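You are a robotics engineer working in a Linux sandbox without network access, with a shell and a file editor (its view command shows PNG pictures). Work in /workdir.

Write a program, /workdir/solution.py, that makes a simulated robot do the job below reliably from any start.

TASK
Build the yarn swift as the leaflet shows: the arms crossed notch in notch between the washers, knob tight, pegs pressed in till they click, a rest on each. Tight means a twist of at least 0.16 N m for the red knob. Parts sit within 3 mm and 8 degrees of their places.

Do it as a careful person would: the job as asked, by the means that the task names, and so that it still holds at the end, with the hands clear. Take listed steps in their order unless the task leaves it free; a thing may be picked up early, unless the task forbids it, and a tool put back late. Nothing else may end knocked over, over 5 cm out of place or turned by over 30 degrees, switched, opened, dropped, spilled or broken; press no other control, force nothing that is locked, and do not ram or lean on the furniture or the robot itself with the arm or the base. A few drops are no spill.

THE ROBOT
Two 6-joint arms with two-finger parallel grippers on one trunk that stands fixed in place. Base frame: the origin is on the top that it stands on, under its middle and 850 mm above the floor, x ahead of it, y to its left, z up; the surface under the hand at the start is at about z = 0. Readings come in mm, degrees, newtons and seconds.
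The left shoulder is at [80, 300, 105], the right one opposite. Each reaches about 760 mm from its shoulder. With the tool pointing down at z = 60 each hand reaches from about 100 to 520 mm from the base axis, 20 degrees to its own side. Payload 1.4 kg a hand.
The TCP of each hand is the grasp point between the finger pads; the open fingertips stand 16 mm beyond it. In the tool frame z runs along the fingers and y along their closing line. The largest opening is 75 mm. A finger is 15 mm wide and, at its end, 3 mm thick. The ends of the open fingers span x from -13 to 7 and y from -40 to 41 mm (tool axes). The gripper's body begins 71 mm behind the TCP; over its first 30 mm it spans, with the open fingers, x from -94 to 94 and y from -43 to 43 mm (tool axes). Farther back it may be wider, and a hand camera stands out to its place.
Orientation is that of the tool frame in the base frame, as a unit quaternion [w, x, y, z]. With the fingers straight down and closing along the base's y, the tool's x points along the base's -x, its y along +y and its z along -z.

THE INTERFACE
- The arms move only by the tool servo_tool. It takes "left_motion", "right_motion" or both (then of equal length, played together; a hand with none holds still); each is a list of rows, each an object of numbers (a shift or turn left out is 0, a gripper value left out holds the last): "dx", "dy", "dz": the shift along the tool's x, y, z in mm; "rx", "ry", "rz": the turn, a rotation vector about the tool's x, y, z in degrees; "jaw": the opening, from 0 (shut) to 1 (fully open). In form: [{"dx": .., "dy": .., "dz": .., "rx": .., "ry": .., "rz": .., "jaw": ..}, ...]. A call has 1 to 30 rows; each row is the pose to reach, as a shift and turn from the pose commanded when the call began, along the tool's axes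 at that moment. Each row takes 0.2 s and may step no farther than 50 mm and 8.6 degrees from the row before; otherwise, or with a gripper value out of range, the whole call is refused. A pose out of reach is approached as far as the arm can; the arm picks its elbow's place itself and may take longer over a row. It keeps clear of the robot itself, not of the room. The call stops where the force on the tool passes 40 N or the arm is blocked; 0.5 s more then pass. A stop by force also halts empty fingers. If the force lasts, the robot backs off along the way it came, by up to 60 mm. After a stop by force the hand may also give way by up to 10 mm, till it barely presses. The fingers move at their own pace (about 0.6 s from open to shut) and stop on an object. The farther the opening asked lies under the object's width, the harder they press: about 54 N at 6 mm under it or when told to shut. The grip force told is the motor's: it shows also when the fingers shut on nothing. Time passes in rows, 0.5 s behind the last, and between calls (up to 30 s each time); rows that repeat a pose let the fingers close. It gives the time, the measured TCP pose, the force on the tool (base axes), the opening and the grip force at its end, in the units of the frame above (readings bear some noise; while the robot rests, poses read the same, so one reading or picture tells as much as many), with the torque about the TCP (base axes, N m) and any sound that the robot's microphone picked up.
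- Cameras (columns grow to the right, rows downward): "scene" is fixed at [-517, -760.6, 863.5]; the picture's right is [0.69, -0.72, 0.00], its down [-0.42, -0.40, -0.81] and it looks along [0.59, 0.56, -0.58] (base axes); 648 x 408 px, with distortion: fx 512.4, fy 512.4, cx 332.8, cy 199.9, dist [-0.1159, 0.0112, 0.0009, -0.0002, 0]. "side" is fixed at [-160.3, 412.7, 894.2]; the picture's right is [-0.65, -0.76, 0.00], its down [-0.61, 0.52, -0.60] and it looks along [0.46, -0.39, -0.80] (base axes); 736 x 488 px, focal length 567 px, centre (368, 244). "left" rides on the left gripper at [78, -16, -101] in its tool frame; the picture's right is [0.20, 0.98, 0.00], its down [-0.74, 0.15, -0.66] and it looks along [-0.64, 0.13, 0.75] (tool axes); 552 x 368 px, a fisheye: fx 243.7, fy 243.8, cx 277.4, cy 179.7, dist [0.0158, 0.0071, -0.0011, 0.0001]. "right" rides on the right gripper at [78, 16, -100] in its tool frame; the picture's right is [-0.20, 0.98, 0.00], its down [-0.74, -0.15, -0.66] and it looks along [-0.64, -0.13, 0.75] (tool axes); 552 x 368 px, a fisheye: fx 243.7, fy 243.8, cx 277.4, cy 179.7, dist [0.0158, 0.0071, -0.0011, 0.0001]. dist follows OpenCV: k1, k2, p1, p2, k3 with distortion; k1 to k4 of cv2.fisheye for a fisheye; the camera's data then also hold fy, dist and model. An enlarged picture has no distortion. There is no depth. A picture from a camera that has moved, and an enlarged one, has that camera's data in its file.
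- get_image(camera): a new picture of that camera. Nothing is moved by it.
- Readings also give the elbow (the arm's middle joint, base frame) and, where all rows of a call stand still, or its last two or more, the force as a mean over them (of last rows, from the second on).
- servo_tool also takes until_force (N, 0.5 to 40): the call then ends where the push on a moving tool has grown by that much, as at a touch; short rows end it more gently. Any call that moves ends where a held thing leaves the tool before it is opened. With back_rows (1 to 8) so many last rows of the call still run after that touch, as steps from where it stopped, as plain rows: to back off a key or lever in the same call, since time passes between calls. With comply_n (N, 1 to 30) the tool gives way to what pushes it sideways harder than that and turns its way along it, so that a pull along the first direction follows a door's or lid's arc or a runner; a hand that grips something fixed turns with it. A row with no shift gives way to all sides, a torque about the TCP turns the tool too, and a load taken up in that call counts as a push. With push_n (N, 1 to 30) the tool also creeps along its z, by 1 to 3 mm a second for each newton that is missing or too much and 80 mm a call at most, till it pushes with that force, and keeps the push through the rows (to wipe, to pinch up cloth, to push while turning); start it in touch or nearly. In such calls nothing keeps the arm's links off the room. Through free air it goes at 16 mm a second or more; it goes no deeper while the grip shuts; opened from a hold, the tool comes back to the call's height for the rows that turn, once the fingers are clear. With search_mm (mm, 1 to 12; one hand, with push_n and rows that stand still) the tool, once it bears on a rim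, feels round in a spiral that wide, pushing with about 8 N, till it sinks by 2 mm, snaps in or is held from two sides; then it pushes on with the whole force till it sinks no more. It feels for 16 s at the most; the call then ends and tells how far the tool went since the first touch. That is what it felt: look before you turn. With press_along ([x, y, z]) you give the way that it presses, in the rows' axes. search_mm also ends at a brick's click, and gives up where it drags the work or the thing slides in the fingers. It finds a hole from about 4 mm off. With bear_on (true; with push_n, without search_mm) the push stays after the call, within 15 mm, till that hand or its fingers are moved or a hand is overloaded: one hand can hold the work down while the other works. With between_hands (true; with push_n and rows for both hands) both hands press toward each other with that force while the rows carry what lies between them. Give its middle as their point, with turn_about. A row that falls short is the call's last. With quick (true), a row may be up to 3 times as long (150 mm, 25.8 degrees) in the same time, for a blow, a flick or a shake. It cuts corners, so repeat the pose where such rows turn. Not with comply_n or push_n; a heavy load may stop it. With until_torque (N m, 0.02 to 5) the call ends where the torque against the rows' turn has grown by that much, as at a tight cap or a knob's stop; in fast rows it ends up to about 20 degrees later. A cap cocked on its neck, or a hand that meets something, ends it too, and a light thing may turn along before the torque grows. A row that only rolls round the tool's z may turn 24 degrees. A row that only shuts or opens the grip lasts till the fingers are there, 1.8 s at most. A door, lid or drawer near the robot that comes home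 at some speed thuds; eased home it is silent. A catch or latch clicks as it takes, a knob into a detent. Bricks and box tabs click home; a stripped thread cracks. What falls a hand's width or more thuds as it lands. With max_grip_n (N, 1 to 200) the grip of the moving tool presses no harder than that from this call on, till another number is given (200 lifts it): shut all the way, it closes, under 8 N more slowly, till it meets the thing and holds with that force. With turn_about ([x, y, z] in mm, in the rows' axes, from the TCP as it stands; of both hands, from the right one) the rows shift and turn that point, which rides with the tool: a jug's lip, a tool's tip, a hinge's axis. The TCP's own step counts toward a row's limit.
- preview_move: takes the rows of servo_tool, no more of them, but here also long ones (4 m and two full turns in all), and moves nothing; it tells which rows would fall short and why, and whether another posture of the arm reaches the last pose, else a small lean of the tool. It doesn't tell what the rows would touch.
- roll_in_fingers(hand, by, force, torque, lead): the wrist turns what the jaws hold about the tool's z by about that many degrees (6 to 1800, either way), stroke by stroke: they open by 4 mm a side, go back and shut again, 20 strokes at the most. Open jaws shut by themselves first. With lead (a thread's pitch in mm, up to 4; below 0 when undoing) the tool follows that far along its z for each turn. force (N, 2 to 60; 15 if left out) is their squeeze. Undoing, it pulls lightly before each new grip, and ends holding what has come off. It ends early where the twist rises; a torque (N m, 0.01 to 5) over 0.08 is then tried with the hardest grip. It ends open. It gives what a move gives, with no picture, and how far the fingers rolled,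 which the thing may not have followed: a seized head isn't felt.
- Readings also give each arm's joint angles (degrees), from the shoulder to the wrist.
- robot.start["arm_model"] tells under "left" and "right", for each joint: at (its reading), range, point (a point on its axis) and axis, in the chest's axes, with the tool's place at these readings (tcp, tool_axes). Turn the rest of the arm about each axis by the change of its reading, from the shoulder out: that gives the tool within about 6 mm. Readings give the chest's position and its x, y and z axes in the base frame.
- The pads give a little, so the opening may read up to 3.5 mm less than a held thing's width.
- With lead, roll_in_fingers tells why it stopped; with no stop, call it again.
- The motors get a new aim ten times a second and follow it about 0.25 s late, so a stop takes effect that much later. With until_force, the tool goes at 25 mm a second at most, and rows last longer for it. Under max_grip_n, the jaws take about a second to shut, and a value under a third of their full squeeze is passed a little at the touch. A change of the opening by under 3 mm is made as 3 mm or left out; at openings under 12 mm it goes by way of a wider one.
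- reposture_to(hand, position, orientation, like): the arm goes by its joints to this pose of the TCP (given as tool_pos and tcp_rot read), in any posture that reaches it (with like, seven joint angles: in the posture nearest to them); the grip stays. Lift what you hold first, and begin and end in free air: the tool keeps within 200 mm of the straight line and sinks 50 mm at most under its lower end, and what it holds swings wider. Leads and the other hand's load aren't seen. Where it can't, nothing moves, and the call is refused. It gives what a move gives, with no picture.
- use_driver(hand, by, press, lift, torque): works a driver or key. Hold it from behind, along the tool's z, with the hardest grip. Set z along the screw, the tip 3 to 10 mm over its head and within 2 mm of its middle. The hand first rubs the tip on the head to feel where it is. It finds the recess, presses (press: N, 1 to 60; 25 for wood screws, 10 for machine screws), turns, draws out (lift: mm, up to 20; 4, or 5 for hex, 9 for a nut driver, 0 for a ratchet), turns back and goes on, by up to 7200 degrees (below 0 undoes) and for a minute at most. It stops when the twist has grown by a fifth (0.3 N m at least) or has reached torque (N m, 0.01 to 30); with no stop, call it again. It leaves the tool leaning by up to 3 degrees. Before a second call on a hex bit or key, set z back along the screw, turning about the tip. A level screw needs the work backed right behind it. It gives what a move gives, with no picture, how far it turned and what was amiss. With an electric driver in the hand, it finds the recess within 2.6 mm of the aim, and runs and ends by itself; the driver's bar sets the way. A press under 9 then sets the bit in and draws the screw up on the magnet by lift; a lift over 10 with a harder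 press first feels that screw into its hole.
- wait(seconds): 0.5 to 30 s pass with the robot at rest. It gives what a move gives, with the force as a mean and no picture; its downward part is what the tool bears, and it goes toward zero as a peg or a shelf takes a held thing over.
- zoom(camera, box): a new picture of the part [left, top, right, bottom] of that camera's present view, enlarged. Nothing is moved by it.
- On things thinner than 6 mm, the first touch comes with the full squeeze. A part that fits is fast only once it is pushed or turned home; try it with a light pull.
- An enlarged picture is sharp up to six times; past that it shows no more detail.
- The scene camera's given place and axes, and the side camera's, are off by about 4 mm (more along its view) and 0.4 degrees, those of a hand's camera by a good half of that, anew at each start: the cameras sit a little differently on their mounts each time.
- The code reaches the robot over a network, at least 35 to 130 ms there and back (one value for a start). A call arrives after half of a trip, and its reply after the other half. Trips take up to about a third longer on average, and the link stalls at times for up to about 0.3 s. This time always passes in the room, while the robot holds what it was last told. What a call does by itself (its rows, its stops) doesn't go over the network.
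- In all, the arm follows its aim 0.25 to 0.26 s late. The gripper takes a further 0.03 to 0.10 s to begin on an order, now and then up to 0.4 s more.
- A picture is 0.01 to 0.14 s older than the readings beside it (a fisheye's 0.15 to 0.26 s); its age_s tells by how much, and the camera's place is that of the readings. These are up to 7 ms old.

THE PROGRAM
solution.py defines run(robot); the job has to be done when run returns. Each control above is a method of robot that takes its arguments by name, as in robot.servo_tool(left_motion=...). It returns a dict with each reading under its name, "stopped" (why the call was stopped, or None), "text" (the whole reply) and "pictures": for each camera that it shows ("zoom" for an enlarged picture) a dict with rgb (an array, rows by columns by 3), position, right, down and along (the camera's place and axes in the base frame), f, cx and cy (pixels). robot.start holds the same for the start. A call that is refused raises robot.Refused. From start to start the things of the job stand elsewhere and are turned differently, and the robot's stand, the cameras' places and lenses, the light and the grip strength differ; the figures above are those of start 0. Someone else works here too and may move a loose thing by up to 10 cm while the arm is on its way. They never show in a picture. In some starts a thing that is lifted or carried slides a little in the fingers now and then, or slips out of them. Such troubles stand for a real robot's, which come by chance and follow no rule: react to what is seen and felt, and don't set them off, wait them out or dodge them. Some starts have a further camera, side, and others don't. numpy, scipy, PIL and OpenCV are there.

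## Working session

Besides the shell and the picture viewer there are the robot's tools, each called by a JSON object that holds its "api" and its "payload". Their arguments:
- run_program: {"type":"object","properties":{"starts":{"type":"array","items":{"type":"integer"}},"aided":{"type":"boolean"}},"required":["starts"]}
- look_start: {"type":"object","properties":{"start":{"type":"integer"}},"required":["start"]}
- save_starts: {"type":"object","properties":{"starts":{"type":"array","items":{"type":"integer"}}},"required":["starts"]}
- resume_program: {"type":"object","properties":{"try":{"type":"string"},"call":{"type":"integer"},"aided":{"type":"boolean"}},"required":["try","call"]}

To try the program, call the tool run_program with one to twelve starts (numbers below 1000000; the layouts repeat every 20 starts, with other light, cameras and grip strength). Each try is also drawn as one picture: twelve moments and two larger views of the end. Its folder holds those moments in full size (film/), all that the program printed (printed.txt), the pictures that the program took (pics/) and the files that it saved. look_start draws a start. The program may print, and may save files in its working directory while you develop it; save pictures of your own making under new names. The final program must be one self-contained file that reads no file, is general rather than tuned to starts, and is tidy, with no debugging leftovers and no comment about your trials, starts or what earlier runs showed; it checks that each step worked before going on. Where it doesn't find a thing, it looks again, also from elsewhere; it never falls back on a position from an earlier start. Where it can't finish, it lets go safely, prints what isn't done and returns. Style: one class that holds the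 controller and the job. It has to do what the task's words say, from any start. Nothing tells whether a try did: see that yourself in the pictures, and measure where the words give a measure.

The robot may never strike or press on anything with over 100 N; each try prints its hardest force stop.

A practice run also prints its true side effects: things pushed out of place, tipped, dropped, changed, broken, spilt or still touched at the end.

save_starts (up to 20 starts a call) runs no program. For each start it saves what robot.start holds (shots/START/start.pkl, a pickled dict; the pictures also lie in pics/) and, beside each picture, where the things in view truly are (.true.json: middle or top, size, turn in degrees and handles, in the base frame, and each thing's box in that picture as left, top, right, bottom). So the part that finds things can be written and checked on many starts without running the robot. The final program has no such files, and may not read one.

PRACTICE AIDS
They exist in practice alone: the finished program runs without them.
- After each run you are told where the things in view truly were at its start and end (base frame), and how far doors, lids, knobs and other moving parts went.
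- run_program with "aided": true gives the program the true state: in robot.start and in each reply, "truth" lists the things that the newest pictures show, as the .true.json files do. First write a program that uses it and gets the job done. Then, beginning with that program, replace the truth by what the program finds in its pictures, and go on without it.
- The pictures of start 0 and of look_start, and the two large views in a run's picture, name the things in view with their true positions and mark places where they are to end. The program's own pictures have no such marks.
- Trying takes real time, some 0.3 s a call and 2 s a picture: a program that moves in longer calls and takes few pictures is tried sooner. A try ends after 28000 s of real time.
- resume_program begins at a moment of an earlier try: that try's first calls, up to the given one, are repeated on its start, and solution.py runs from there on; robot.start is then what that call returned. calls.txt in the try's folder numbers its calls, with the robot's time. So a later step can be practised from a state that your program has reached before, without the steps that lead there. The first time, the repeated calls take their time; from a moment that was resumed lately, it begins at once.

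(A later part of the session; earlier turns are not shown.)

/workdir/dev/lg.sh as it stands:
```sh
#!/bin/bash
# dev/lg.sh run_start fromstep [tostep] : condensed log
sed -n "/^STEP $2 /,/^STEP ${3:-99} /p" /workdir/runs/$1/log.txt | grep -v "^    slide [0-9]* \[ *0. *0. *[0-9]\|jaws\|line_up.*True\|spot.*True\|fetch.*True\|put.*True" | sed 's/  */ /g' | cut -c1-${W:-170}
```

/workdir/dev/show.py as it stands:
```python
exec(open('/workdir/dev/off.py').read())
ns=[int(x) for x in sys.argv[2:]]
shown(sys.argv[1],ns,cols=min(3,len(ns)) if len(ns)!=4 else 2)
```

{"api": "run_program", "payload": {"starts": [0,1,2], "aided": true}}

```text
start 0: the program ran to its end; ended at 663 s after 319 calls; force stops 0; side effects: none; picture: runs/024_start0/film.png
truly, at the start (base frame, mm): swift base middle [285.0, -20.0, 50.0], turned 0.0 degrees; dark swift arm middle [320.0, 285.0, 17.0], turned -90.0 degrees; nylon washer middle [251.0, 373.0, 13.0], turned -90.0 degrees; yarn rest middle [265.0, -226.0, 16.0], turned -90.0 degrees; yarn rest middle [265.0, -290.0, 16.0], turned -90.0 degrees; pale swift arm middle [395.0, 285.0, 17.0], turned -90.0 degrees; nylon washer middle [254.0, 288.0, 13.0], turned -18.0 degrees; yarn rest middle [265.0, -354.0, 16.0], turned -90.0 degrees; yarn rest middle [258.0, -409.0, 16.0], turned -15.0 degrees; swift peg middle [345.0, -226.0, 67.0], turned -90.0 degrees; swift peg middle [345.0, -290.0, 67.0], turned -90.0 degrees; swift peg middle [345.0, -354.0, 67.0], turned -90.0 degrees; swift peg middle [345.0, -418.0, 67.0], turned -90.0 degrees; red knob middle [235.0, 195.0, 20.0], turned -90.0 degrees; peg board middle [305.0, -322.0, 14.0], turned -90.0 degrees; arm board middle [305.0, 285.0, 4.0], turned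 -90.0 degrees
truly, at the end (base frame, mm): swift base middle [275.0, -42.0, 50.0], turned -22.0 degrees; dark swift arm middle [275.0, -43.0, 68.0], turned -125.0 degrees; nylon washer middle [275.0, -42.0, 81.0], turned 156.0 degrees; yarn rest middle [265.0, -226.0, 16.0], turned -90.0 degrees; yarn rest middle [265.0, -290.0, 16.0], turned -90.0 degrees; pale swift arm middle [275.0, -42.0, 68.0], turned -35.0 degrees; nylon washer middle [274.0, -42.0, 55.0], turned -126.0 degrees; yarn rest middle [265.0, -354.0, 16.0], turned -90.0 degrees; yarn rest middle [258.0, -409.0, 16.0], turned -15.0 degrees; swift peg middle [345.0, -226.0, 67.0], turned -90.0 degrees; swift peg middle [212.0, -133.0, 116.0], turned -49.0 degrees; swift peg middle [345.0, -354.0, 67.0], turned -90.0 degrees; swift peg middle [345.0, -418.0, 67.0], turned -90.0 degrees; red knob middle [275.0, -42.0, 98.0], turned -164.0 degrees; arm board middle [305.0, 285.0, 4.0], turned -90.0 degrees; ball of yarn middle [280.0, 530.0, 30.0], turned 90.0 degrees
truly, parts that move: eyelet press ram slides from 0 (shut) to 22 (open) mm: -0 at the start, -0 to -0 on the way, -0 at the end
calls 319 steps 8 real 1170

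start 1: the program ran to its end; ended at 976 s after 466 calls; force stops 4, the hardest at 44 N; side effects: none; picture: runs/024_start1/film.png
truly, at the start (base frame, mm): swift base middle [285.0, -20.0, 50.0], turned 0.0 degrees; dark swift arm middle [320.0, 285.0, 17.0], turned -90.0 degrees; nylon washer middle [235.0, 375.0, 13.0], turned -90.0 degrees; yarn rest middle [265.0, -226.0, 16.0], turned -90.0 degrees; yarn rest middle [265.0, -290.0, 16.0], turned -90.0 degrees; pale swift arm middle [395.0, 285.0, 17.0], turned -90.0 degrees; nylon washer middle [223.0, 273.0, 13.0], turned -109.0 degrees; yarn rest middle [265.0, -354.0, 16.0], turned -90.0 degrees; yarn rest middle [265.0, -418.0, 16.0], turned -90.0 degrees; swift peg middle [345.0, -226.0, 67.0], turned -90.0 degrees; swift peg middle [345.0, -290.0, 67.0], turned -90.0 degrees; swift peg middle [345.0, -354.0, 67.0], turned -90.0 degrees; swift peg middle [345.0, -418.0, 67.0], turned -90.0 degrees; red knob middle [235.0, 195.0, 20.0], turned -90.0 degrees; peg board middle [305.0, -322.0, 14.0], turned -90.0 degrees; arm board middle [305.0, 285.0, 4.0], turned -90.0 degrees
truly, at the end (base frame, mm): swift base middle [288.0, -25.0, 50.0], turned -11.0 degrees; dark swift arm middle [289.0, -26.0, 68.0], turned -124.0 degrees; nylon washer middle [289.0, -25.0, 81.0], turned 155.0 degrees; yarn rest middle [265.0, -226.0, 16.0], turned -90.0 degrees; yarn rest middle [265.0, -290.0, 16.0], turned -90.0 degrees; pale swift arm middle [289.0, -25.0, 68.0], turned -35.0 degrees; nylon washer middle [289.0, -26.0, 55.0], turned 156.0 degrees; yarn rest middle [265.0, -354.0, 16.0], turned -90.0 degrees; yarn rest middle [265.0, -418.0, 16.0], turned -90.0 degrees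; swift peg middle [345.0, -226.0, 67.0], turned -90.0 degrees; swift peg middle [212.0, -170.0, 7.0], turned -69.0 degrees; swift peg middle [226.0, -117.0, 116.0], turned -33.0 degrees; swift peg middle [345.0, -418.0, 67.0], turned -90.0 degrees; red knob middle [288.0, -25.0, 98.0], turned -133.0 degrees; arm board middle [305.0, 285.0, 4.0], turned -90.0 degrees; ball of yarn middle [280.0, 530.0, 30.0], turned 90.0 degrees
truly, parts that move: eyelet press ram slides from 0 (shut) to 22 (open) mm: -0 at the start, -0 to -0 on the way, -0 at the end; work table second drawer slides from 0 (shut) to 296 (open) mm: 0 at the start, 0 to 0 on the way, 0 at the end
calls 466 steps 8 real 1633

start 2: the program ran to its end; ended at 716 s after 339 calls; force stops 0; side effects: none; picture: runs/024_start2/film.png
truly, at the start (base frame, mm): swift base middle [285.0, -20.0, 50.0], turned 0.0 degrees; dark swift arm middle [305.0, 289.0, 17.0], turned -90.0 degrees; nylon washer middle [235.0, 375.0, 13.0], turned -90.0 degrees; yarn rest middle [265.0, -226.0, 16.0], turned -90.0 degrees; yarn rest middle [265.0, -290.0, 16.0], turned -90.0 degrees; pale swift arm middle [395.0, 285.0, 17.0], turned -90.0 degrees; nylon washer middle [247.0, 277.0, 13.0], turned 148.0 degrees; yarn rest middle [265.0, -354.0, 16.0], turned -90.0 degrees; yarn rest middle [275.0, -418.0, 16.0], turned -94.0 degrees; swift peg middle [345.0, -226.0, 67.0], turned -90.0 degrees; swift peg middle [345.0, -290.0, 67.0], turned -90.0 degrees; swift peg middle [345.0, -354.0, 67.0], turned -90.0 degrees; swift peg middle [345.0, -418.0, 67.0], turned -90.0 degrees; red knob middle [235.0, 195.0, 20.0], turned -90.0 degrees; peg board middle [305.0, -322.0, 14.0], turned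 -90.0 degrees; arm board middle [305.0, 285.0, 4.0], turned -90.0 degrees
truly, at the end (base frame, mm): swift base middle [285.0, -20.0, 50.0], turned 0.0 degrees; dark swift arm middle [285.0, -20.0, 68.0], turned -106.0 degrees; nylon washer middle [285.0, -20.0, 82.0], turned 160.0 degrees; yarn rest middle [265.0, -226.0, 16.0], turned -90.0 degrees; yarn rest middle [265.0, -290.0, 16.0], turned -90.0 degrees; pale swift arm middle [285.0, -20.0, 68.0], turned -16.0 degrees; yarn rest middle [265.0, -354.0, 16.0], turned -90.0 degrees; yarn rest middle [275.0, -418.0, 16.0], turned -94.0 degrees; swift peg middle [345.0, -226.0, 67.0], turned -90.0 degrees; swift peg middle [254.0, -127.0, 116.0], turned -39.0 degrees; swift peg middle [345.0, -354.0, 67.0], turned -90.0 degrees; swift peg middle [345.0, -418.0, 67.0], turned -90.0 degrees; red knob middle [285.0, -20.0, 98.0], turned -136.0 degrees; arm board middle [305.0, 285.0, 4.0], turned -90.0 degrees; peg board middle [305.0, -322.0, 14.0], turned -90.0 degrees; ball of yarn middle [280.0, 530.0, 30.0], turned 90.0 degrees
truly, parts that move: label printer power switch turns from -7 (shut) to 7 (open) degrees: -7 at the start, -7 to -7 on the way, -7 at the end; eyelet press ram slides from 0 (shut) to 22 (open) mm: -0 at the start, -0 to -0 on the way, -0 at the end
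calls 339 steps 8 real 1181
```

```bash
cd /workdir; grep -h "^STEP" runs/024_start*/log.txt | awk '{printf "%s:%s ",$3,$NF} END{print ""}'; dev/lg.sh 024_start0 2 5 | grep -v "travel\|settle"
```

```text
washer:14.7 dark:59.2 pale:157.1 washer:212.5 knob:255.4 tighten:303.5 peg:486.4 peg:662.6 washer:14.1 dark:66.8 pale:117.8 washer:176.5 knob:230.3 tighten:267.6 peg:453.9 peg:975.7 washer:23.2 dark:73.1 pale:150.9 washer:326.6 knob:389.3 tighten:420.9 peg:601.8 peg:716.2 
STEP 2 pale arm call 72 t 157.1
 plan pale arm 4.2 left [389.5 289.2 8.5] 25
 track 74 F 10 pal89/266[-5.2,6.1,-0.3]
 track 77 Z 4 pal91/302[-7.1,3.9,-0.4]
 track 80 Z 4 pal97/299[-6.2,4.7,0.1]
 slide 81 [ 0. 0. -22.3] short 0.8 lat [-0.8 0.6] F [ 0.1 -0.8 3.2] T [0.06 0.1 0.06] w 48.4 0.1
 track 86 F 10 *pal90/201[-1.1,5.0,1.2]y-14.5(-15) ^dar94/401y76.5(76) bas83/195[-0.2,5.1,0.7]
 track 89 Z 4 *pal84/120[0.3,6.7,0.2]y-12.7(-14) ^dar95/160y76.7(76) bas74/208[0.9,6.1,0.6]
 slide 93 [ 0. 0. -16.] short -1.9 lat [-0.5 1.7] F [ 1.3 -3.8 1.3] T [0.08 0.01 0.03] w 29.4 53.9
 track 94 F 4 *pal97/193[0.2,4.8,0.4]y-13.8(-15) ^dar97/390y77.1(76) bas86/135[0.5,5.6,0.8]
 swing 95 0.8625226769667584 True [-0.8 0.4 -1.9] yaw -12 F [-0.4 -1.6 -1.6] T [-0.05 0. -0.06] w 29.4 53.7
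 track 96 F 4 *pal93/194[-0.6,4.9,0.4]y-12.5(-14) ^dar95/390y77.4(76) bas80/131[0.7,5.1,0.6]
 slide 97 [ 0. 0. -23.] short 4.1 lat [-0.3 -0. ] F [-1.1 -1.6 1.2] T [ 0.07 0.09 -0.06] w 29.4 54.3
 insert 97 True 
 track 100 F 10 ^pal81/261y-12.5(-14) ^dar96/389y77.8(76) bas88/155[0.6,5.5,0.6]
STEP 3 washer call 100 t 212.5
 plan washer 0.3 left [254.2 372.8 8.1] 25
 track 102 F 10 was97/160[-3.2,3.3,-0.5]
 track 105 Z 4 was100/160[-2.9,3.0,-0.4]
 slide 106 [ 0. 0. -14.7] short -0.4 lat [-0. 0.] F [ 0.2 -1.1 3.1] T [0. 0.07 0.04] w 50.5 0.2
 track 111 F 10 ^pal97/243y-12.8(-14) ^dar94/399y77.2(76) *was98/118[1.8,1.7,-0.4] bas72/219[-0.7,2.7,0.5]
 track 114 Z 4 ^pal96/191y-12.4(-14) ^dar100/121y77.8(76) *was98/118[3.0,3.8,-0.0] bas89/112[2.6,3.7,0.5]
 track 117 Z 4 ^pal97/202y-12.4(-14) ^dar100/116y77.8(76) *was98/118[3.1,4.8,-0.5] bas82/107[2.5,3.9,0.5]
 slide 118 [ 0. 0. -15.9] short 1.3 lat [ 0.3 -0.4] F [ 1.5 -4.4 3.4] T [0.08 0.04 0.06] w 31.0 26.3
 slide 119 [ -0. -0. -14.5] short 1.2 lat [-0.4 0.7] F [-1.5 1. 1. ] T [0.04 0.03 0.01] w 31.0 27.2
 insert 119 True 
 track 122 F 10 ^pal90/209y-12.5(-14) ^dar98/372y77.6(76) ^was91/146 bas68/213[1.1,5.5,0.6]
STEP 4 knob call 122 t 255.4
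 plan knob 0.5 left [230.9 198.5 8.1] 25
 track 124 F 10 ^pal82/213y-11.7(-14) ^dar78/242y77.2(76) kno95/193[0.7,3.9,-0.2] bas54/522[3.5,7.9,0.0]
 track 127 Z 4 kno97/190[-1.8,3.7,-0.2]
 track 129 Z 4 kno95/191[-2.2,3.7,-0.4]
 slide 130 [ 0. 0. -26.6] short 1.3 lat [-0.2 -0.1] F [-0.8 -0.8 1.9] T [0.04 0.04 0.05] w 45.9 0.0
 track 135 F 10 ^pal83/221y-11.8(-14) ^dar97/380y77.4(76) ^was95/114 *kno85/160[0.1,4.1,0.4] bas75/212[-0.2,3.2,0.4]
 track 138 Z 4 ^pal99/123y-12.1(-14) ^dar97/89y78.0(76) ^was94/146 *kno92/153[1.6,5.9,0.5] bas82/101[2.3,4.8,0.6]
 track 140 Z 4 ^pal99/130y-12.2(-14) ^dar98/86y77.9(76) ^was93/146 *kno95/151[2.1,6.1,1.1] bas88/102[1.7,5.8,0.3]
 track 143 Z 4 ^pal100/139y-12.2(-14) ^dar97/87y78.0(76) ^was95/146 *kno92/151[2.2,5.7,0.7] bas91/72[1.6,6.0,0.5]
 slide 144 [ 0. 0. -13.8] short 2.2 lat [-0.2 0.1] F [ 2.8 -4.5 4.1] T [0.1 0.19 0.06] w 29.1 26.2
 insert 144 True 
 track 147 F 10 ^pal91/211y-12.1(-14) ^dar96/362y78.0(76) ^was86/122 ^kno88/192 bas67/124[1.1,6.6,0.5]
STEP 5 tighten call 147 t 303.5
```

```bash
cd /workdir; W=150 dev/lg.sh 024_start0 5 7
```

```text
STEP 5 tighten call 147 t 303.5
 screw right (10, 100, 100)
 travel 148 left [230. 300. 168.] yaw -0 lean 0 True err [-3.2 0.1 -1.2]
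 travel 149 right [285.3 -14.4 158.8] yaw 52 lean 15 True err [ 1.3 -0.3 1.2]
 track 150 F 10 ^pal85/294y-12.1(-14) ^dar82/220y77.8(76) ^was88/76 ^kno88/193 bas67/114[-4.6,2.9,0.6]
 travel 151 right [279.7 -18.1 140. ] yaw 52 lean 10 True err [0.9 4.5 3.4]
 settle 153 off 0.4 trim [-0.1 -0.8 -0.1 0.1 -0.2 -0. ]
 track 154 Z 4 ^pal94/135y-12.2(-14) ^dar92/135y77.6(76) ^was94/111 ^kno91/191 bas82/98[-3.8,1.0,0.6]
 settle 156 off 0.5 trim [-0. -0.5 -0.2 0.1 -0.2 0.2]
 track 157 Z 4 ^pal94/134y-12.2(-14) ^dar92/138y77.7(76) ^was92/113 ^kno91/191 bas80/100[-3.8,0.7,0.5]
 slide 158 [ 0. 0. -23.3] short 0.4 lat [-0.2 0.2] F [4.2 5.7 2.4] T [-0.07 0.02 -0.02] w 49.9 0.0
 swing 159 100 True [-1.6 -1.9 -1.2] yaw 150 F [ 3.2 3.9 -0.6] T [-0.05 -0.09 -0.05] w 49.9 0.0
 swing 162 -200 True [-1.2 -0.9 0.2] yaw -47 F [0.8 4. 0.8] T [-0.28 0.1 0.14] w 28.2 21.7
 swing 168 -200 True [-0.7 -1.4 0.4] yaw -48 F [2.5 4.3 0.2] T [-0.23 0.08 0.06] w 29.1 21.0
 swing 174 -200 True [-1.3 -1. 1.2] yaw -48 F [ 0.3 2.9 -0.5] T [-0.26 0.06 0.07] w 28.5 21.4
 swing 180 -200 True [-1. -1.5 1.2] yaw -48 F [0.2 2.9 0.6] T [-0.23 0.07 0.14] w 28.8 25.9
 swing 186 -200 True [-1.1 -0.6 1.8] yaw -48 F [1.5 3.9 0.1] T [-0.19 0.05 0.07] w 28.5 26.1
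 swing 192 -200 True [-1.7 -0.9 2. ] yaw -47 F [0.4 3.5 0. ] T [-0.31 0.11 0.09] w 28.8 26.1
 swing 198 -200 True [-1.2 -1.3 1.8] yaw -48 F [ 0. 2.1 -0.1] T [-0.24 0.06 0.07] w 28.8 26.1
 swing 204 -200 True [-0.9 -1.7 2.2] yaw -48 F [ 2. 2.5 -0.2] T [-0.31 0.16 0.07] w 28.2 21.0
 swing 210 -200 True [-0.9 -1.6 2.1] yaw -48 F [0.2 2.9 0.1] T [-0.19 0.03 0.09] w 29.1 21.2
 swing 216 -200 True [-0.8 -1.8 2.4] yaw -47 F [2.2 4.2 0.5] T [-0.3 0.14 0.09] w 28.2 21.0
 ! 222 servo_tool stopped in row 5 (right hand): the torque grew by the amount asked; the commanded pose is now the measured one None []
 swing 222 -200 False [0. 0. 0.] yaw -41 F [-0.5 -0.1 0.7] T [-0.01 0.13 -0.23] w 28.8 26.6
 ! 227 servo_tool stopped in row 3 (right hand): the torque grew by the amount asked; the commanded pose is now the measured one None []
 push 227 4 [0. 0. 0.] [-0. -0. 0.] z 107.1 F [-0.7 0.7 -0.4] T [ 0.02 0.1 -0.14] w 28.2 53.6 
 swing 227 -70 False [0. 0. 0.] yaw 153 F [-0.7 0.7 -0.4] T [ 0.02 0.1 -0.14] w 28.2 53.6
 travel 230 right [280.3 -20.7 156.2] yaw 52 lean 15 True err [ 0.1 0.6 -0.2]
 track 231 F 10 ^pal36/299y-10.1(-14) ^dar32/232y79.9(76) ^was60/75 ^kno89/194 bas71/107[-5.9,-2.7,0.6]
 track 231 F 10 ^pal16/226y9.9(-14) ^dar10/346y-80.1(76) ^was56/69 ^kno89/192 bas28/124[-6.0,-2.6,0.6]
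 track 231 F 10 ^pal9/377y-30.1(-14) ^dar15/197y59.9(76) ^was66/69 ^kno89/193 bas41/149[-5.8,-2.8,0.6]
 track 231 F 10 ^pal12/170y29.9(-14) ^dar8/394y-60.1(76) ^was58/70 ^kno90/193 bas16/146[-6.1,-2.5,0.6]
 track 231 F 10 ^pal10/372y-50.1(-14) ^dar9/163y39.9(76) ^was61/68 ^kno89/192 bas21/130[-5.8,-2.9,0.6]
 track 231 F 10 ^pal16/161y49.9(-14) ^dar9/387y-40.1(76) ^was63/73 ^kno89/194 bas22/149[-6.2,-2.5,0.6]
 track 231 F 10 ^pal12/374y-70.1(-14) ^dar10/168y19.9(76) ^was37/78 ^kno89/195 bas8/162[-5.9,-3.1,0.6]
 track 231 F 10 ^pal82/219y77.2(-14) ^dar82/331y-12.7(76) ^was74/102 ^kno88/194 bas76/117[-2.7,-0.7,0.1]
STEP 6 peg call 231 t 486.4
 plan peg 0.0 right [ 344. -289. 17.] 15
 travel 232 right [ 343. -289. 161.9] yaw 0 lean 15 True err [ 4.2 0.6 -3.6]
 track 233 F 10 peg89/199[-3.2,-2.7,-0.6] peg84/96 peg79/68 peg62/203
 settle 236 off 0.6 trim [-0.4 -1.7 1.1 -0.2 0.1 0.9]
 track 237 Z 4 peg71/201[-2.8,-1.1,-0.4]
 settle 238 off 0.9 trim [-0.4 -1.7 1.1 -0.2 0.1 0.9]
 track 239 Z 4 peg72/202[-3.3,-0.9,-0.4]
 slide 240 [ 0. 0. -34.7] short 0.6 lat [-0.6 -0.9] F [1.6 1.2 3.2] T [-0.02 0.07 -0.04] w 32.2 0.0
 travel 244 right [173. 2.9 177. ] yaw 68 lean 15 True err [-3.6 -6.8 6.6]
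 track 245 F 10 ^pal97/367y77.3(-14) ^dar84/373y-12.7(76) ^kno88/195 bas66/303[-4.0,3.9,0.5] *peg86/151[-2.0,4.1,0.2]
 settle 247 off 0.2 trim [ 0. -0.3 -0.4 -0.2 0.6 1.4]
 track 248 Z 4 ^dar89/139[-3.4,3.7,0.2]y-12.6(76) bas59/72[-3.4,4.0,0.6] *peg95/91[-1.8,2.3,-1.0]
 settle 253 off 0.3 trim [ 0.1 -0.1 -0.7 0.1 0.6 1.4]
 track 254 Z 4 ^dar88/139[-3.4,3.3,0.1]y-12.6(76) bas74/70[-3.6,3.4,0.5] *peg95/89[-2.7,1.9,-0.7]
 slide 255 [ 0. 0. -15.1] short 1.5 lat [-0.5 0.2] F [1.1 4.6 3.5] T [-0.1 -0.03 -0.06] w 12.7 53.8
 push 256 4 [-0.5 0.3 -0.2] [0.1 0.1 0.1] z 159.1 F [-0.3 0.7 1.3] T [ 0.02 -0.02 -0.01] w 12.7 53.9 
 push 257 7 [-0.5 0.2 -0.3] [-0. 0.1 0.2] z 158.8 F [-0.2 1.6 2.3] T [ 0.03 -0.06 -0.01] w 12.7 53.9 
 push 258 10 [-0.4 -0.5 -1.7] [-0.2 0.1 0.2] z 157.1 F [0.1 1.3 5.2] T [ 0.01 -0.04 -0.04] w 12.7 53.9 
 push 259 13 [-0.1 -0.5 -1.6] [-0.1 0. 0.2] z 155.5 F [ 0.5 3.6 12.8] T [-0.04 -0.07 0. ] w 12.7 53.8 
 push 260 16 [-0.4 -0.6 -0.6] [-0.1 -0.1 0.2] z 154.9 F [ 0.9 3.1 15.8] T [-0.06 -0.1 -0.05] w 12.7 53.7 
 push 261 19 [-0.8 -1.3 -0.6] [ 0.2 -0.3 0. ] z 154.3 F [ 0.4 0.7 17.9] T [-0.02 -0.03 -0.03] w 12.7 53.5 
 push 262 22 [-0.9 -1.2 -0.5] [ 0.2 -0.2 0.1] z 153.8 F [-0.1 1.4 20. ] T [-0.04 -0.1 0. ] w 12.7 54.1 
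 push 263 25 [ -9.5 0.6 -12.2] [-0.3 3.1 0.8] z 141.6 F [-1.3 1.2 14.5] T [0.07 0.08 0. ] w 12.7 54.0 
 push 264 28 [-22. -4.8 -29.3] [-2.9 6.8 0.8] z 112.3 F [-2.1 1.2 10.1] T [0.23 0.25 0.01] w 12.7 54.2 
 push 265 31 [-25.4 -10.6 -8.6] [-2.5 6.9 0.7] z 103.7 F [-0.2 1. 26.6] T [0.15 0.32 0.02] w 12.7 53.9 
 insert 266 False 
 travel 267 right [171.6 6.1 182.5] yaw 67 lean 15 True err [-1.2 0.6 5.5]
 track 268 F 10 ^pal96/317y69.9(-21) ^dar88/385y-20.2(69) ^kno90/197 bas69/298[-3.1,3.2,0.5] *peg82/152[-1.5,2.4,-1.3]
 settle 271 off 0.1 trim [-0.1 -0.3 -0.3 -0.1 0.5 1.3]
 track 272 Z 4 ^dar87/134[-3.1,3.3,0.1]y-20.1(69) bas69/56[-3.3,3.4,0.6] *peg95/90[-2.7,0.8,-0.2]
 settle 276 off 0.3 trim [ 0.1 -0.3 -0.3 -0.1 0.7 1.3]
 track 277 Z 4 ^dar87/134[-3.0,2.8,0.1]y-20.2(69) bas70/55[-3.2,3.1,0.5] *peg96/90[-2.7,0.4,-0.6]
 slide 278 [ 0. 0. -14.8] short 2.1 lat [-0.3 -0.8] F [1.5 5.2 4.4] T [-0.08 -0.01 -0.04] w 12.7 54.5
 push 279 4 [-0.4 -1.3 -0.1] [-0.1 0.2 0. ] z 158.2 F [-0.4 -1.3 -1.1] T [ 0.05 -0.08 -0.01] w 12.7 53.8 
 push 280 7 [-0.9 -2.1 -0.1] [-0.4 0.1 0. ] z 158.1 F [-0.4 0.1 1.3] T [ 0.08 -0.04 0.03] w 12.7 54.1 
 push 281 10 [-1.2 -2.7 -0.9] [-0.7 0.2 0.1] z 157.2 F [0.4 2. 5.7] T [ 0.01 -0.02 -0.02] w 12.7 54.6 
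 push 282 13 [-1. -3. -1.7] [-0.8 0.1 -0. ] z 155.5 F [ 0.6 2.1 11.9] T [-0.08 0. -0.03] w 12.7 54.0 
 push 283 16 [-1.2 -3.2 -1.4] [-0.2 -0. -0. ] z 154.1 F [ 0.4 2.5 16.2] T [-0.05 -0.05 -0.04] w 12.7 54.6 
 push 284 19 [-1. -3.4 -0.5] [ 0. -0.3 0.1] z 153.5 F [-0.1 1. 18.9] T [ 0.01 -0.06 0.03] w 12.7 53.5 
 push 285 22 [-2.5 -2.5 -2.1] [0.1 0.2 0.2] z 151.4 F [-1.6 0.3 18.7] T [ 0.01 -0.05 0.01] w 12.7 54.2 
 push 286 25 [-12.4 1.1 -15.4] [0.1 3.9 0.6] z 136.0 F [-1.8 1.7 14.9] T [0.12 0.1 0.01] w 12.7 54.1 
 push 287 28 [-24.1 -4.6 -29.5] [-2.6 7.4 0.8] z 106.5 F [-0.5 2.2 12. ] T [0.28 0.26 0. ] w 12.7 53.8 
 push 288 31 [-25.7 -8.8 -6.2] [-1.3 6.8 0.7] z 100.3 F [-1. 1.6 31.1] T [0.14 0.3 0. ] w 12.7 53.9 
 insert 289 False 
 travel 290 right [ 240. -131.6 179.7] yaw 45 lean 15 True err [ 1. -1.3 -0.9]
 track 291 F 10 ^pal71/279y55.7(-35) bas38/232[1.3,10.3,0.3] *peg75/151[-2.1,0.8,0.7]
 travel 292 right [ 212.6 -124.3 184.2] yaw 53 lean 16 True err [ 0.6 -3.7 0.7]
 track 293 F 10 ^pal92/277y56.1(-35) bas73/346[-7.2,1.8,0.6] *peg74/150[-3.3,0.9,0.1]
 settle 298 off 0.6 trim [ 0.4 -0.4 -0.1 -0.1 0.6 1.8]
 track 299 Z 4 ^pal97/143[-6.3,1.7,0.2]y55.9(-35) bas68/166[-6.3,2.2,0.6] *peg68/92[-2.5,1.6,-1.7]
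 settle 302 off 0.5 trim [ 0.9 -0.2 -0.1 -0.2 1. 2. ]
 track 303 Z 4 ^pal98/161[-6.1,1.2,0.1]y55.9(-35) bas72/206[-6.1,1.5,0.6] *peg97/82[-4.4,-1.0,1.7]
 settle 306 off 0.3 trim [ 0.5 -0.2 -0.1 0. 0.6 1.7]
 track 307 Z 4 ^pal95/144[-6.4,0.9,-0.0]y55.9(-35) bas67/169[-6.5,1.2,0.5] *peg96/91[-4.5,-1.5,2.5]
 slide 308 [ 0. 0. -14.2] short 1.1 lat [-0.8 -1.9] F [2.2 2.5 5.2] T [-0.12 0.03 -0.06] w 12.7 54.3
 push 309 4 [-0.9 -2.2 0. ] [-0.3 -0.1 -0. ] z 155.3 F [1.3 0.9 3. ] T [-0.08 -0.03 -0.05] w 12.7 53.9 
 push 310 7 [-0.8 -2.3 -0.2] [-0.3 -0.1 -0. ] z 155.1 F [-1.1 1.6 3. ] T [-0.03 -0.03 -0.03] w 12.7 53.8 
 push 311 10 [-0.6 -2.2 -1.6] [-0.4 0.1 0.1] z 153.5 F [0.3 0.9 6.3] T [-0.06 -0.01 -0.03] w 12.7 53.7 
 push 312 13 [-0.4 -1.6 -4.2] [-0.3 0.2 0.1] z 149.3 F [-0.2 2.3 10.2] T [-0.05 -0.03 -0.03] w 12.7 54.2 
 push 313 16 [-0.4 -1.9 -2. ] [-0.3 0.2 0.1] z 147.3 F [-1.4 -0.8 15.9] T [ 0.04 -0.06 0.02] w 12.7 53.5 
 push 314 19 [-0.8 -2.2 -0.5] [-0. -0.1 0.1] z 146.7 F [ 0. 1. 18.7] T [ 0.06 -0.05 0. ] w 12.7 53.3 
 ! 315 servo_tool None snap []
 push 315 22 [-1.2 -2.8 -3.7] [-0.2 0.1 0.1] z 143.0 F [-0.4 0.3 18.4] T [ 0.16 -0.14 0. ] w 12.7 53.8 snap
 insert 316 True 
 track 319 F 10 ^pal89/205y56.1(-35) bas72/348[-7.2,-1.2,0.3] ^peg74/185
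STEP 7 peg call 319 t 662.6
```

```bash
cd /workdir; export OMP_NUM_THREADS=1; python3 dev/show.py 024_start0 239 254 307; for s in 1 2; do W=130 dev/lg.sh 024_start$s 6 7 | grep "Z 4.*\*peg\|insert\|snap\|push.* \(10\|16\|22\|28\) \|!" | sed 's/\] \[[^]]*\] z/] z/; s/T \[.*//' | head -$((s==1?44:20)); done
```

```text
 track 247 Z 4 ^dar90/133[-1.8,4.3,0.1]y-16.4(74) bas73/60[-1.9,3.6,0.6] *peg92/91[-0.3,5.6,-2.2]
 track 253 Z 4 ^dar91/136[-1.9,3.2,0.0]y-16.5(74) bas79/63[-2.0,2.4,0.5] *peg93/93[-0.6,4.2,-2.2]
 track 256 Z 4 ^dar89/137[-1.8,2.9,0.0]y-16.4(74) bas78/64[-1.9,2.1,0.5] *peg92/91[-0.6,4.4,-1.9]
 push 260 10 [-2.5 -3. -1.7] z 153.4 F [ 0.9 4.8 10.1] 
 push 262 16 [-2.7 -3.7 -0.7] z 151.8 F [-0.2 1.6 14.9] 
 push 264 22 [-4. -4.7 -1.7] z 149.1 F [-0.3 1.4 18.9] 
 push 266 28 [-29.8 -20.1 -26.5] z 106.1 F [-1.9 1.7 13.7] 
 insert 268 False 
 track 278 Z 4 ^pal100/132[-3.2,1.2,0.3]y57.2(-34) bas70/151[-3.0,2.1,0.6] *peg32/97[-12.8,-10.3,-32.5]
 track 284 Z 4 ^pal98/135[-3.5,0.7,0.1]y57.2(-34) bas73/159[-3.4,1.4,0.5] *peg28/100[-12.2,-11.3,-32.5]
 track 290 Z 4 ^pal97/141[-3.1,1.1,0.1]y57.2(-34) bas73/156[-3.0,1.9,0.5] *peg31/89[-12.1,-10.4,-32.3]
 track 296 Z 4 ^pal97/147[-3.5,0.9,0.2]y57.3(-34) bas72/158[-3.4,1.7,0.6] *peg35/88[-11.8,-10.9,-32.8]
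 track 302 Z 4 ^pal98/143[-3.3,0.6,0.0]y57.2(-34) bas76/159[-3.1,1.4,0.5] *peg36/88[-12.4,-11.2,-32.8]
 push 306 10 [ -9.4 -11.4 -13.1] z 127.3 F [0.7 1.3 3.1] 
 push 308 16 [-19.3 -22.3 -19.3] z 91.7 F [-0.6 0.6 3.4] 
 push 310 22 [-40. -48.2 -21. ] z 52.9 F [-3.2 -2.2 12.2] 
 push 312 28 [-46.1 -55.3 -4.1] z 34.3 F [-0.6 1.4 37.1] 
 ! 313 servo_tool stopped in row 3 (right hand): the force on the tool passed its limit at 44 N (the readings are from after the s
 insert 314 False 
 track 322 Z 4 ^pal98/143[-2.8,1.1,0.2]y57.2(-33) bas73/157[-3.0,0.8,0.5] *peg38/97[-12.6,-10.3,-32.8]
 track 328 Z 4 ^pal99/137[-2.6,0.8,0.1]y57.2(-33) bas75/160[-2.7,0.6,0.5] *peg36/98[-12.2,-10.7,-33.3]
 track 334 Z 4 ^pal98/135[-2.9,0.6,0.1]y57.2(-33) bas73/157[-3.0,0.4,0.5] *peg37/98[-12.1,-10.6,-32.9]
 push 338 10 [ -9.8 -12. -13.6] z 127.3 F [-0.7 1.4 2.7] 
 push 340 16 [-19.8 -23.2 -20.7] z 90.0 F [-2.4 0.2 3.5] 
 push 342 22 [-43.1 -50.5 -22.3] z 48.5 F [-3.3 -2.8 12.7] 
 push 344 28 [-48.9 -55.4 -3.5] z 35.1 F [ 1.4 1.3 34.4] 
 ! 345 servo_tool stopped in row 3 (right hand): the force on the tool passed its limit at 41 N (the readings are from after the s
 insert 346 False 
 track 354 Z 4 ^pal62/137[-4.4,0.2,0.1]y56.5(-34) bas66/152[-3.3,-0.1,0.5] *peg41/94[-13.1,-10.7,-34.5]
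 track 360 Z 4 ^pal64/139[-4.7,-0.1,0.0]y56.5(-34) bas74/162[-3.8,-0.5,0.5] *peg40/93[-12.3,-10.4,-34.6]
 track 366 Z 4 ^pal64/135[-5.0,-0.6,0.1]y56.5(-34) bas68/157[-4.0,-1.0,0.5] *peg39/96[-12.4,-10.9,-33.9]
 push 370 10 [ -9.5 -10.8 -10.6] z 136.0 F [-0.4 0.4 2.3] 
 push 372 16 [-16.9 -18.7 -19.1] z 102.5 F [-0.8 0.6 2. ] 
 push 374 22 [-37.2 -40.8 -18.3] z 61.7 F [-3.4 -1.9 12.6] 
 push 376 28 [-45.3 -49.1 -4. ] z 40.9 F [-1.6 0.4 36.5] 
 ! 377 servo_tool stopped in row 3 (right hand): the force on the tool passed its limit at 43 N (the readings are from after the s
 insert 378 False 
 track 386 Z 4 ^pal97/135[-3.7,-0.5,0.1]y56.1(-35) bas72/158[-3.0,0.1,0.5] *peg43/93[-12.1,-10.4,-35.1]
 track 392 Z 4 ^pal97/134[-3.9,-0.3,0.1]y56.1(-35) bas71/157[-3.1,0.5,0.5] *peg38/95[-12.8,-10.6,-34.9]
 track 394 Z 4 ^pal62/135[-6.4,-2.5,0.3]y56.0(-35) bas71/158[-4.3,-1.7,0.6] *peg40/94[-12.7,-10.4,-34.4]
 track 396 Z 4 ^pal63/133[-5.5,-2.2,0.2]y56.0(-35) bas73/156[-3.4,-1.5,0.6] *peg41/91[-11.9,-11.0,-35.8]
 track 400 Z 4 ^pal65/138[-6.2,-2.5,0.2]y56.0(-35) bas68/164[-4.1,-1.8,0.5] *peg36/95[-12.0,-11.5,-35.7]
 push 404 10 [ -9.3 -11.1 -11.2] z 141.4 F [-0.1 0. 1.8] 
 push 406 16 [-16.3 -17.5 -20.5] z 105.1 F [ 0.4 -0.3 2.4] 
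 track 306 Z 4 ^dar84/158[-0.3,0.7,0.3]y72.5(74) bas59/74[-0.3,1.2,0.8] *peg90/83[-2.5,2.1,0.3]
 track 312 Z 4 ^dar80/146[-1.0,0.1,0.1]y72.5(74) bas63/60[-1.0,0.4,0.6] *peg61/93[-1.7,3.0,-2.8]
 track 318 Z 4 ^dar82/163[-0.8,0.9,-0.1]y72.5(74) bas57/70[-1.0,1.3,0.5] *peg95/82[-1.6,1.9,-2.0]
 track 321 Z 4 ^dar83/151[-0.7,0.1,-0.1]y72.5(74) bas64/62[-0.8,0.3,0.5] *peg91/90[-3.1,1.6,-1.7]
 track 327 Z 4 ^dar81/151[-0.9,-0.2,-0.1]y72.5(74) bas66/62[-1.0,-0.1,0.5] *peg96/90[-3.0,1.0,-0.8]
 push 331 10 [-1.1 -1. -2.6] z 149.2 F [0.6 2.3 5.1] 
 push 333 16 [-1. -1.3 -2.4] z 142.1 F [ 0.5 2.2 15.5] 
 ! 335 servo_tool None snap []
 push 335 22 [-1.8 -2.5 -3.7] z 138.0 F [-2. 0. 19.6] 
 insert 336 True 
```

View /tmp/v/m.png

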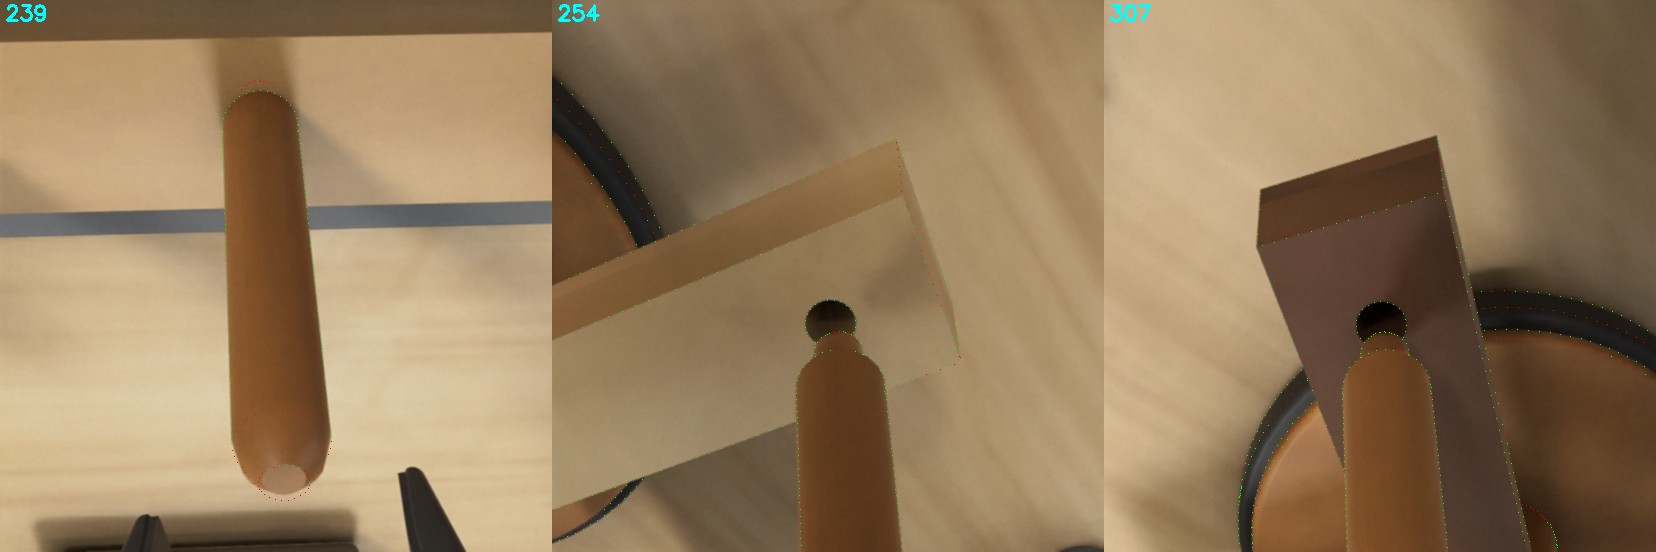

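```bash
cd /workdir; sed -n '/^def run/,$p' runs/019_start0/solution.py | head -30; grep -n "goq\|rel" runs/019_start0/printed.txt | cut -c1-260 | sed "s/'left_mean force': \[[^]]*\], //" | head -14; W=150 dev/lg.sh 024_start1 6 7 | grep -B12 snap | sed 's/T \[.*w//' | tail -14
```

```text
def run(robot):
    c=Exp(robot); h='right'; c.h=h
    # re-base the commanded pose
    r=robot.servo_tool(right_motion=[dict(dz=0)]*2); c.last=r
    q=np.array(r['right_joint angles'])[Kin.J]; J=c.K[h].fk(q,True)[2]; J[:3]/=1000
    tau=J.T@np.r_[r['right_mean force'],r['right_ft_torque']]
    c.cmd[h]=c.K[h].fk(q-np.degrees(tau/np.array([80,80,80,10,10,10]))); print(c.cmd[h][0])
    p0,R0=c.pose(h); u=np.array([np.cos(np.radians(-102)),np.sin(np.radians(-102)),0])
    Rl=rv2R(np.radians(3)*np.cross([0,0,1],u)); ax=Rl@[0,0,1.]; tip=p0-[0,0,84]
    for F in (6,9,12,15,18,21,24,27,30,33,15,0):
        dz=c.pose(h)[0][2]-p0[2]
        r=c.push(h,tip+ax*(84+dz),Rl@R0,-ax*F); c.show()
    c.rel(h,[0,0,0],jaw=.5); c.show(); c.zoom(h,[265,-131,77],25); c.zoom('side',[285,-60,60],120)
2:goq t 472.2 {'right_mean force': [0.84, 1.13, 5.42]} ('r', [270.9, -140.2, 151.1], [1.0, 1.4, 5.7], [-0.18, 0.16, -0.05], 12.7, 54.1)
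4:goq t 473.9 {'right_mean force': [1.41, 0.25, 7.14]} ('r', [272.4, -140.6, 149.2], [1.2, 0.2, 8.3], [-0.14, 0.13, -0.03], 12.7, 54.3)
6:goq t 475.6 {'right_mean force': [1.24, -0.3, 9.37]} ('r', [272.6, -140.2, 147.4], [0.5, -0.3, 9.5], [-0.14, 0.09, 0.03], 12.7, 54.4)
8:goq t 477.3 {'right_mean force': [0.34, 0.44, 10.82], 'heard': 'snap'} ('r', [274.0, -141.0, 142.5], [0.8, -0.1, 10.2], [-0.16, 0.11, -0.01], 12.7, 53.8)
10:goq t 479.1 {'right_mean force': [-0.32, -1.99, 15.72]} ('r', [273.7, -140.0, 141.3], [-0.3, -1.6, 16.7], [-0.1, 0.2, 0.08], 12.7, 53.9)
12:goq t 480.8 {'right_mean force': [-0.36, -2.94, 17.47]} ('r', [274.0, -139.9, 140.7], [0.3, -2.7, 17.8], [-0.06, 0.14, 0.02], 12.7, 54.2)
14:goq t 482.5 {'right_mean force': [-0.16, -2.1, 20.43]} ('r', [275.1, -140.3, 138.2], [-1.2, -3.1, 20.7], [-0.1, 0.11, 0.04], 12.7, 53.9)
16:goq t 484.2 {'right_mean force': [-0.55, -2.92, 23.57]} ('r', [275.0, -141.1, 135.8], [-0.6, -4.0, 23.5], [-0.02, 0.11, 0.08], 12.7, 53.4)
18:goq t 485.9 {'right_mean force': [-1.65, -3.17, 26.22]} ('r', [276.8, -140.7, 135.0], [-0.2, -2.6, 26.2], [0.0, 0.11, 0.03], 12.7, 53.6)
20:goq t 487.9 {'right_mean force': [-1.98, -3.98, 27.15]} ('r', [277.8, -140.9, 134.7], [-1.7, -3.8, 27.2], [0.03, 0.12, 0.0], 12.7, 54.0)
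22:goq t 489.7 {'right_mean force': [-1.26, -3.82, 15.69]} ('r', [280.7, -139.0, 140.8], [-0.3, -4.0, 15.7], [-0.17, 0.18, 0.02], 12.7, 54.5)
24:goq t 491.5 {'right_mean force': [0.91, -2.95, 2.31]} ('r', [281.2, -138.6, 143.6], [0.9, -3.7, 1.8], [-0.23, 0.09, 0.07], 12.7, 53.9)
26:rel t 492.6 {'right_mean force': [0.5, -1.22, 0.15]} ('r', [283.6, -129.5, 146.0], [0.8, -1.2, -1.0], [-0.09, 0.03, 0.03], 37.8, 0.2)
 track 446 Z 4 ^pal96/157[-3.9,-0.3,0.1]y55.4(-36) bas74/186[-3.2,-0.3,0.5] *peg91/69[-3.4,-0.2,1.1]
 settle 451 off 1.2 trim [-0.2 -0.4 -1.2 0.6 0.2 -0.1]
 track 452 Z 4 ^pal95/145[-4.0,-0.4,0.1]y55.5(-35) bas69/153[-3.4,-0.4,0.5] *peg96/59[-4.4,-1.4,1.7]
 settle 453 off 0.5 trim [-0.2 -0.4 -1.2 0.6 0.2 -0.1]
 track 454 Z 4 ^pal95/144[-3.9,-0.4,0.1]y55.6(-35) bas72/159[-3.2,-0.5,0.5] *peg92/64[-3.7,-1.6,2.2]
 slide 455 [ 0. 0. -14.] short 2.9 lat [-0.5 -0.6] F [1.3 1.8 3.2]  12.9 53.4
 push 456 4 [-0.3 -1.1 0. ] [-0. 0.2 0.1] z 154.2 F [-2. 0.9 -2.9]  12.9 52.5 
 push 457 7 [-0.6 -1.4 -0.3] [-0.1 0.2 0.1] z 153.9 F [-1.2 0.8 -1.2]  12.5 53.0 
 push 458 10 [-0.9 -1.4 -0.8] [-0.2 0.4 0.1] z 153.1 F [-1. 0. 1.2]  12.5 53.4 
 push 459 13 [-1.1 -1.1 -3.6] [-0.3 0.6 0.1] z 149.5 F [0.5 2.9 5.6]  12.5 52.3 
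 push 460 16 [-1.3 -1.7 -4.7] [-0.1 0.5 -0. ] z 144.8 F [-0.7 1.5 12.6]  12.5 53.2 
 push 461 19 [-1.3 -1.9 -1. ] [-0.1 0.5 -0. ] z 143.8 F [ 0.3 2.5 18. ]  12.5 53.1 
 ! 462 servo_tool None snap []
 push 462 22 [-3.3 -3.5 -4.7] [-0.4 0.8 0.1] z 139.2 F [-1.1 0. 19.2]  12.5 52.7 snap
```

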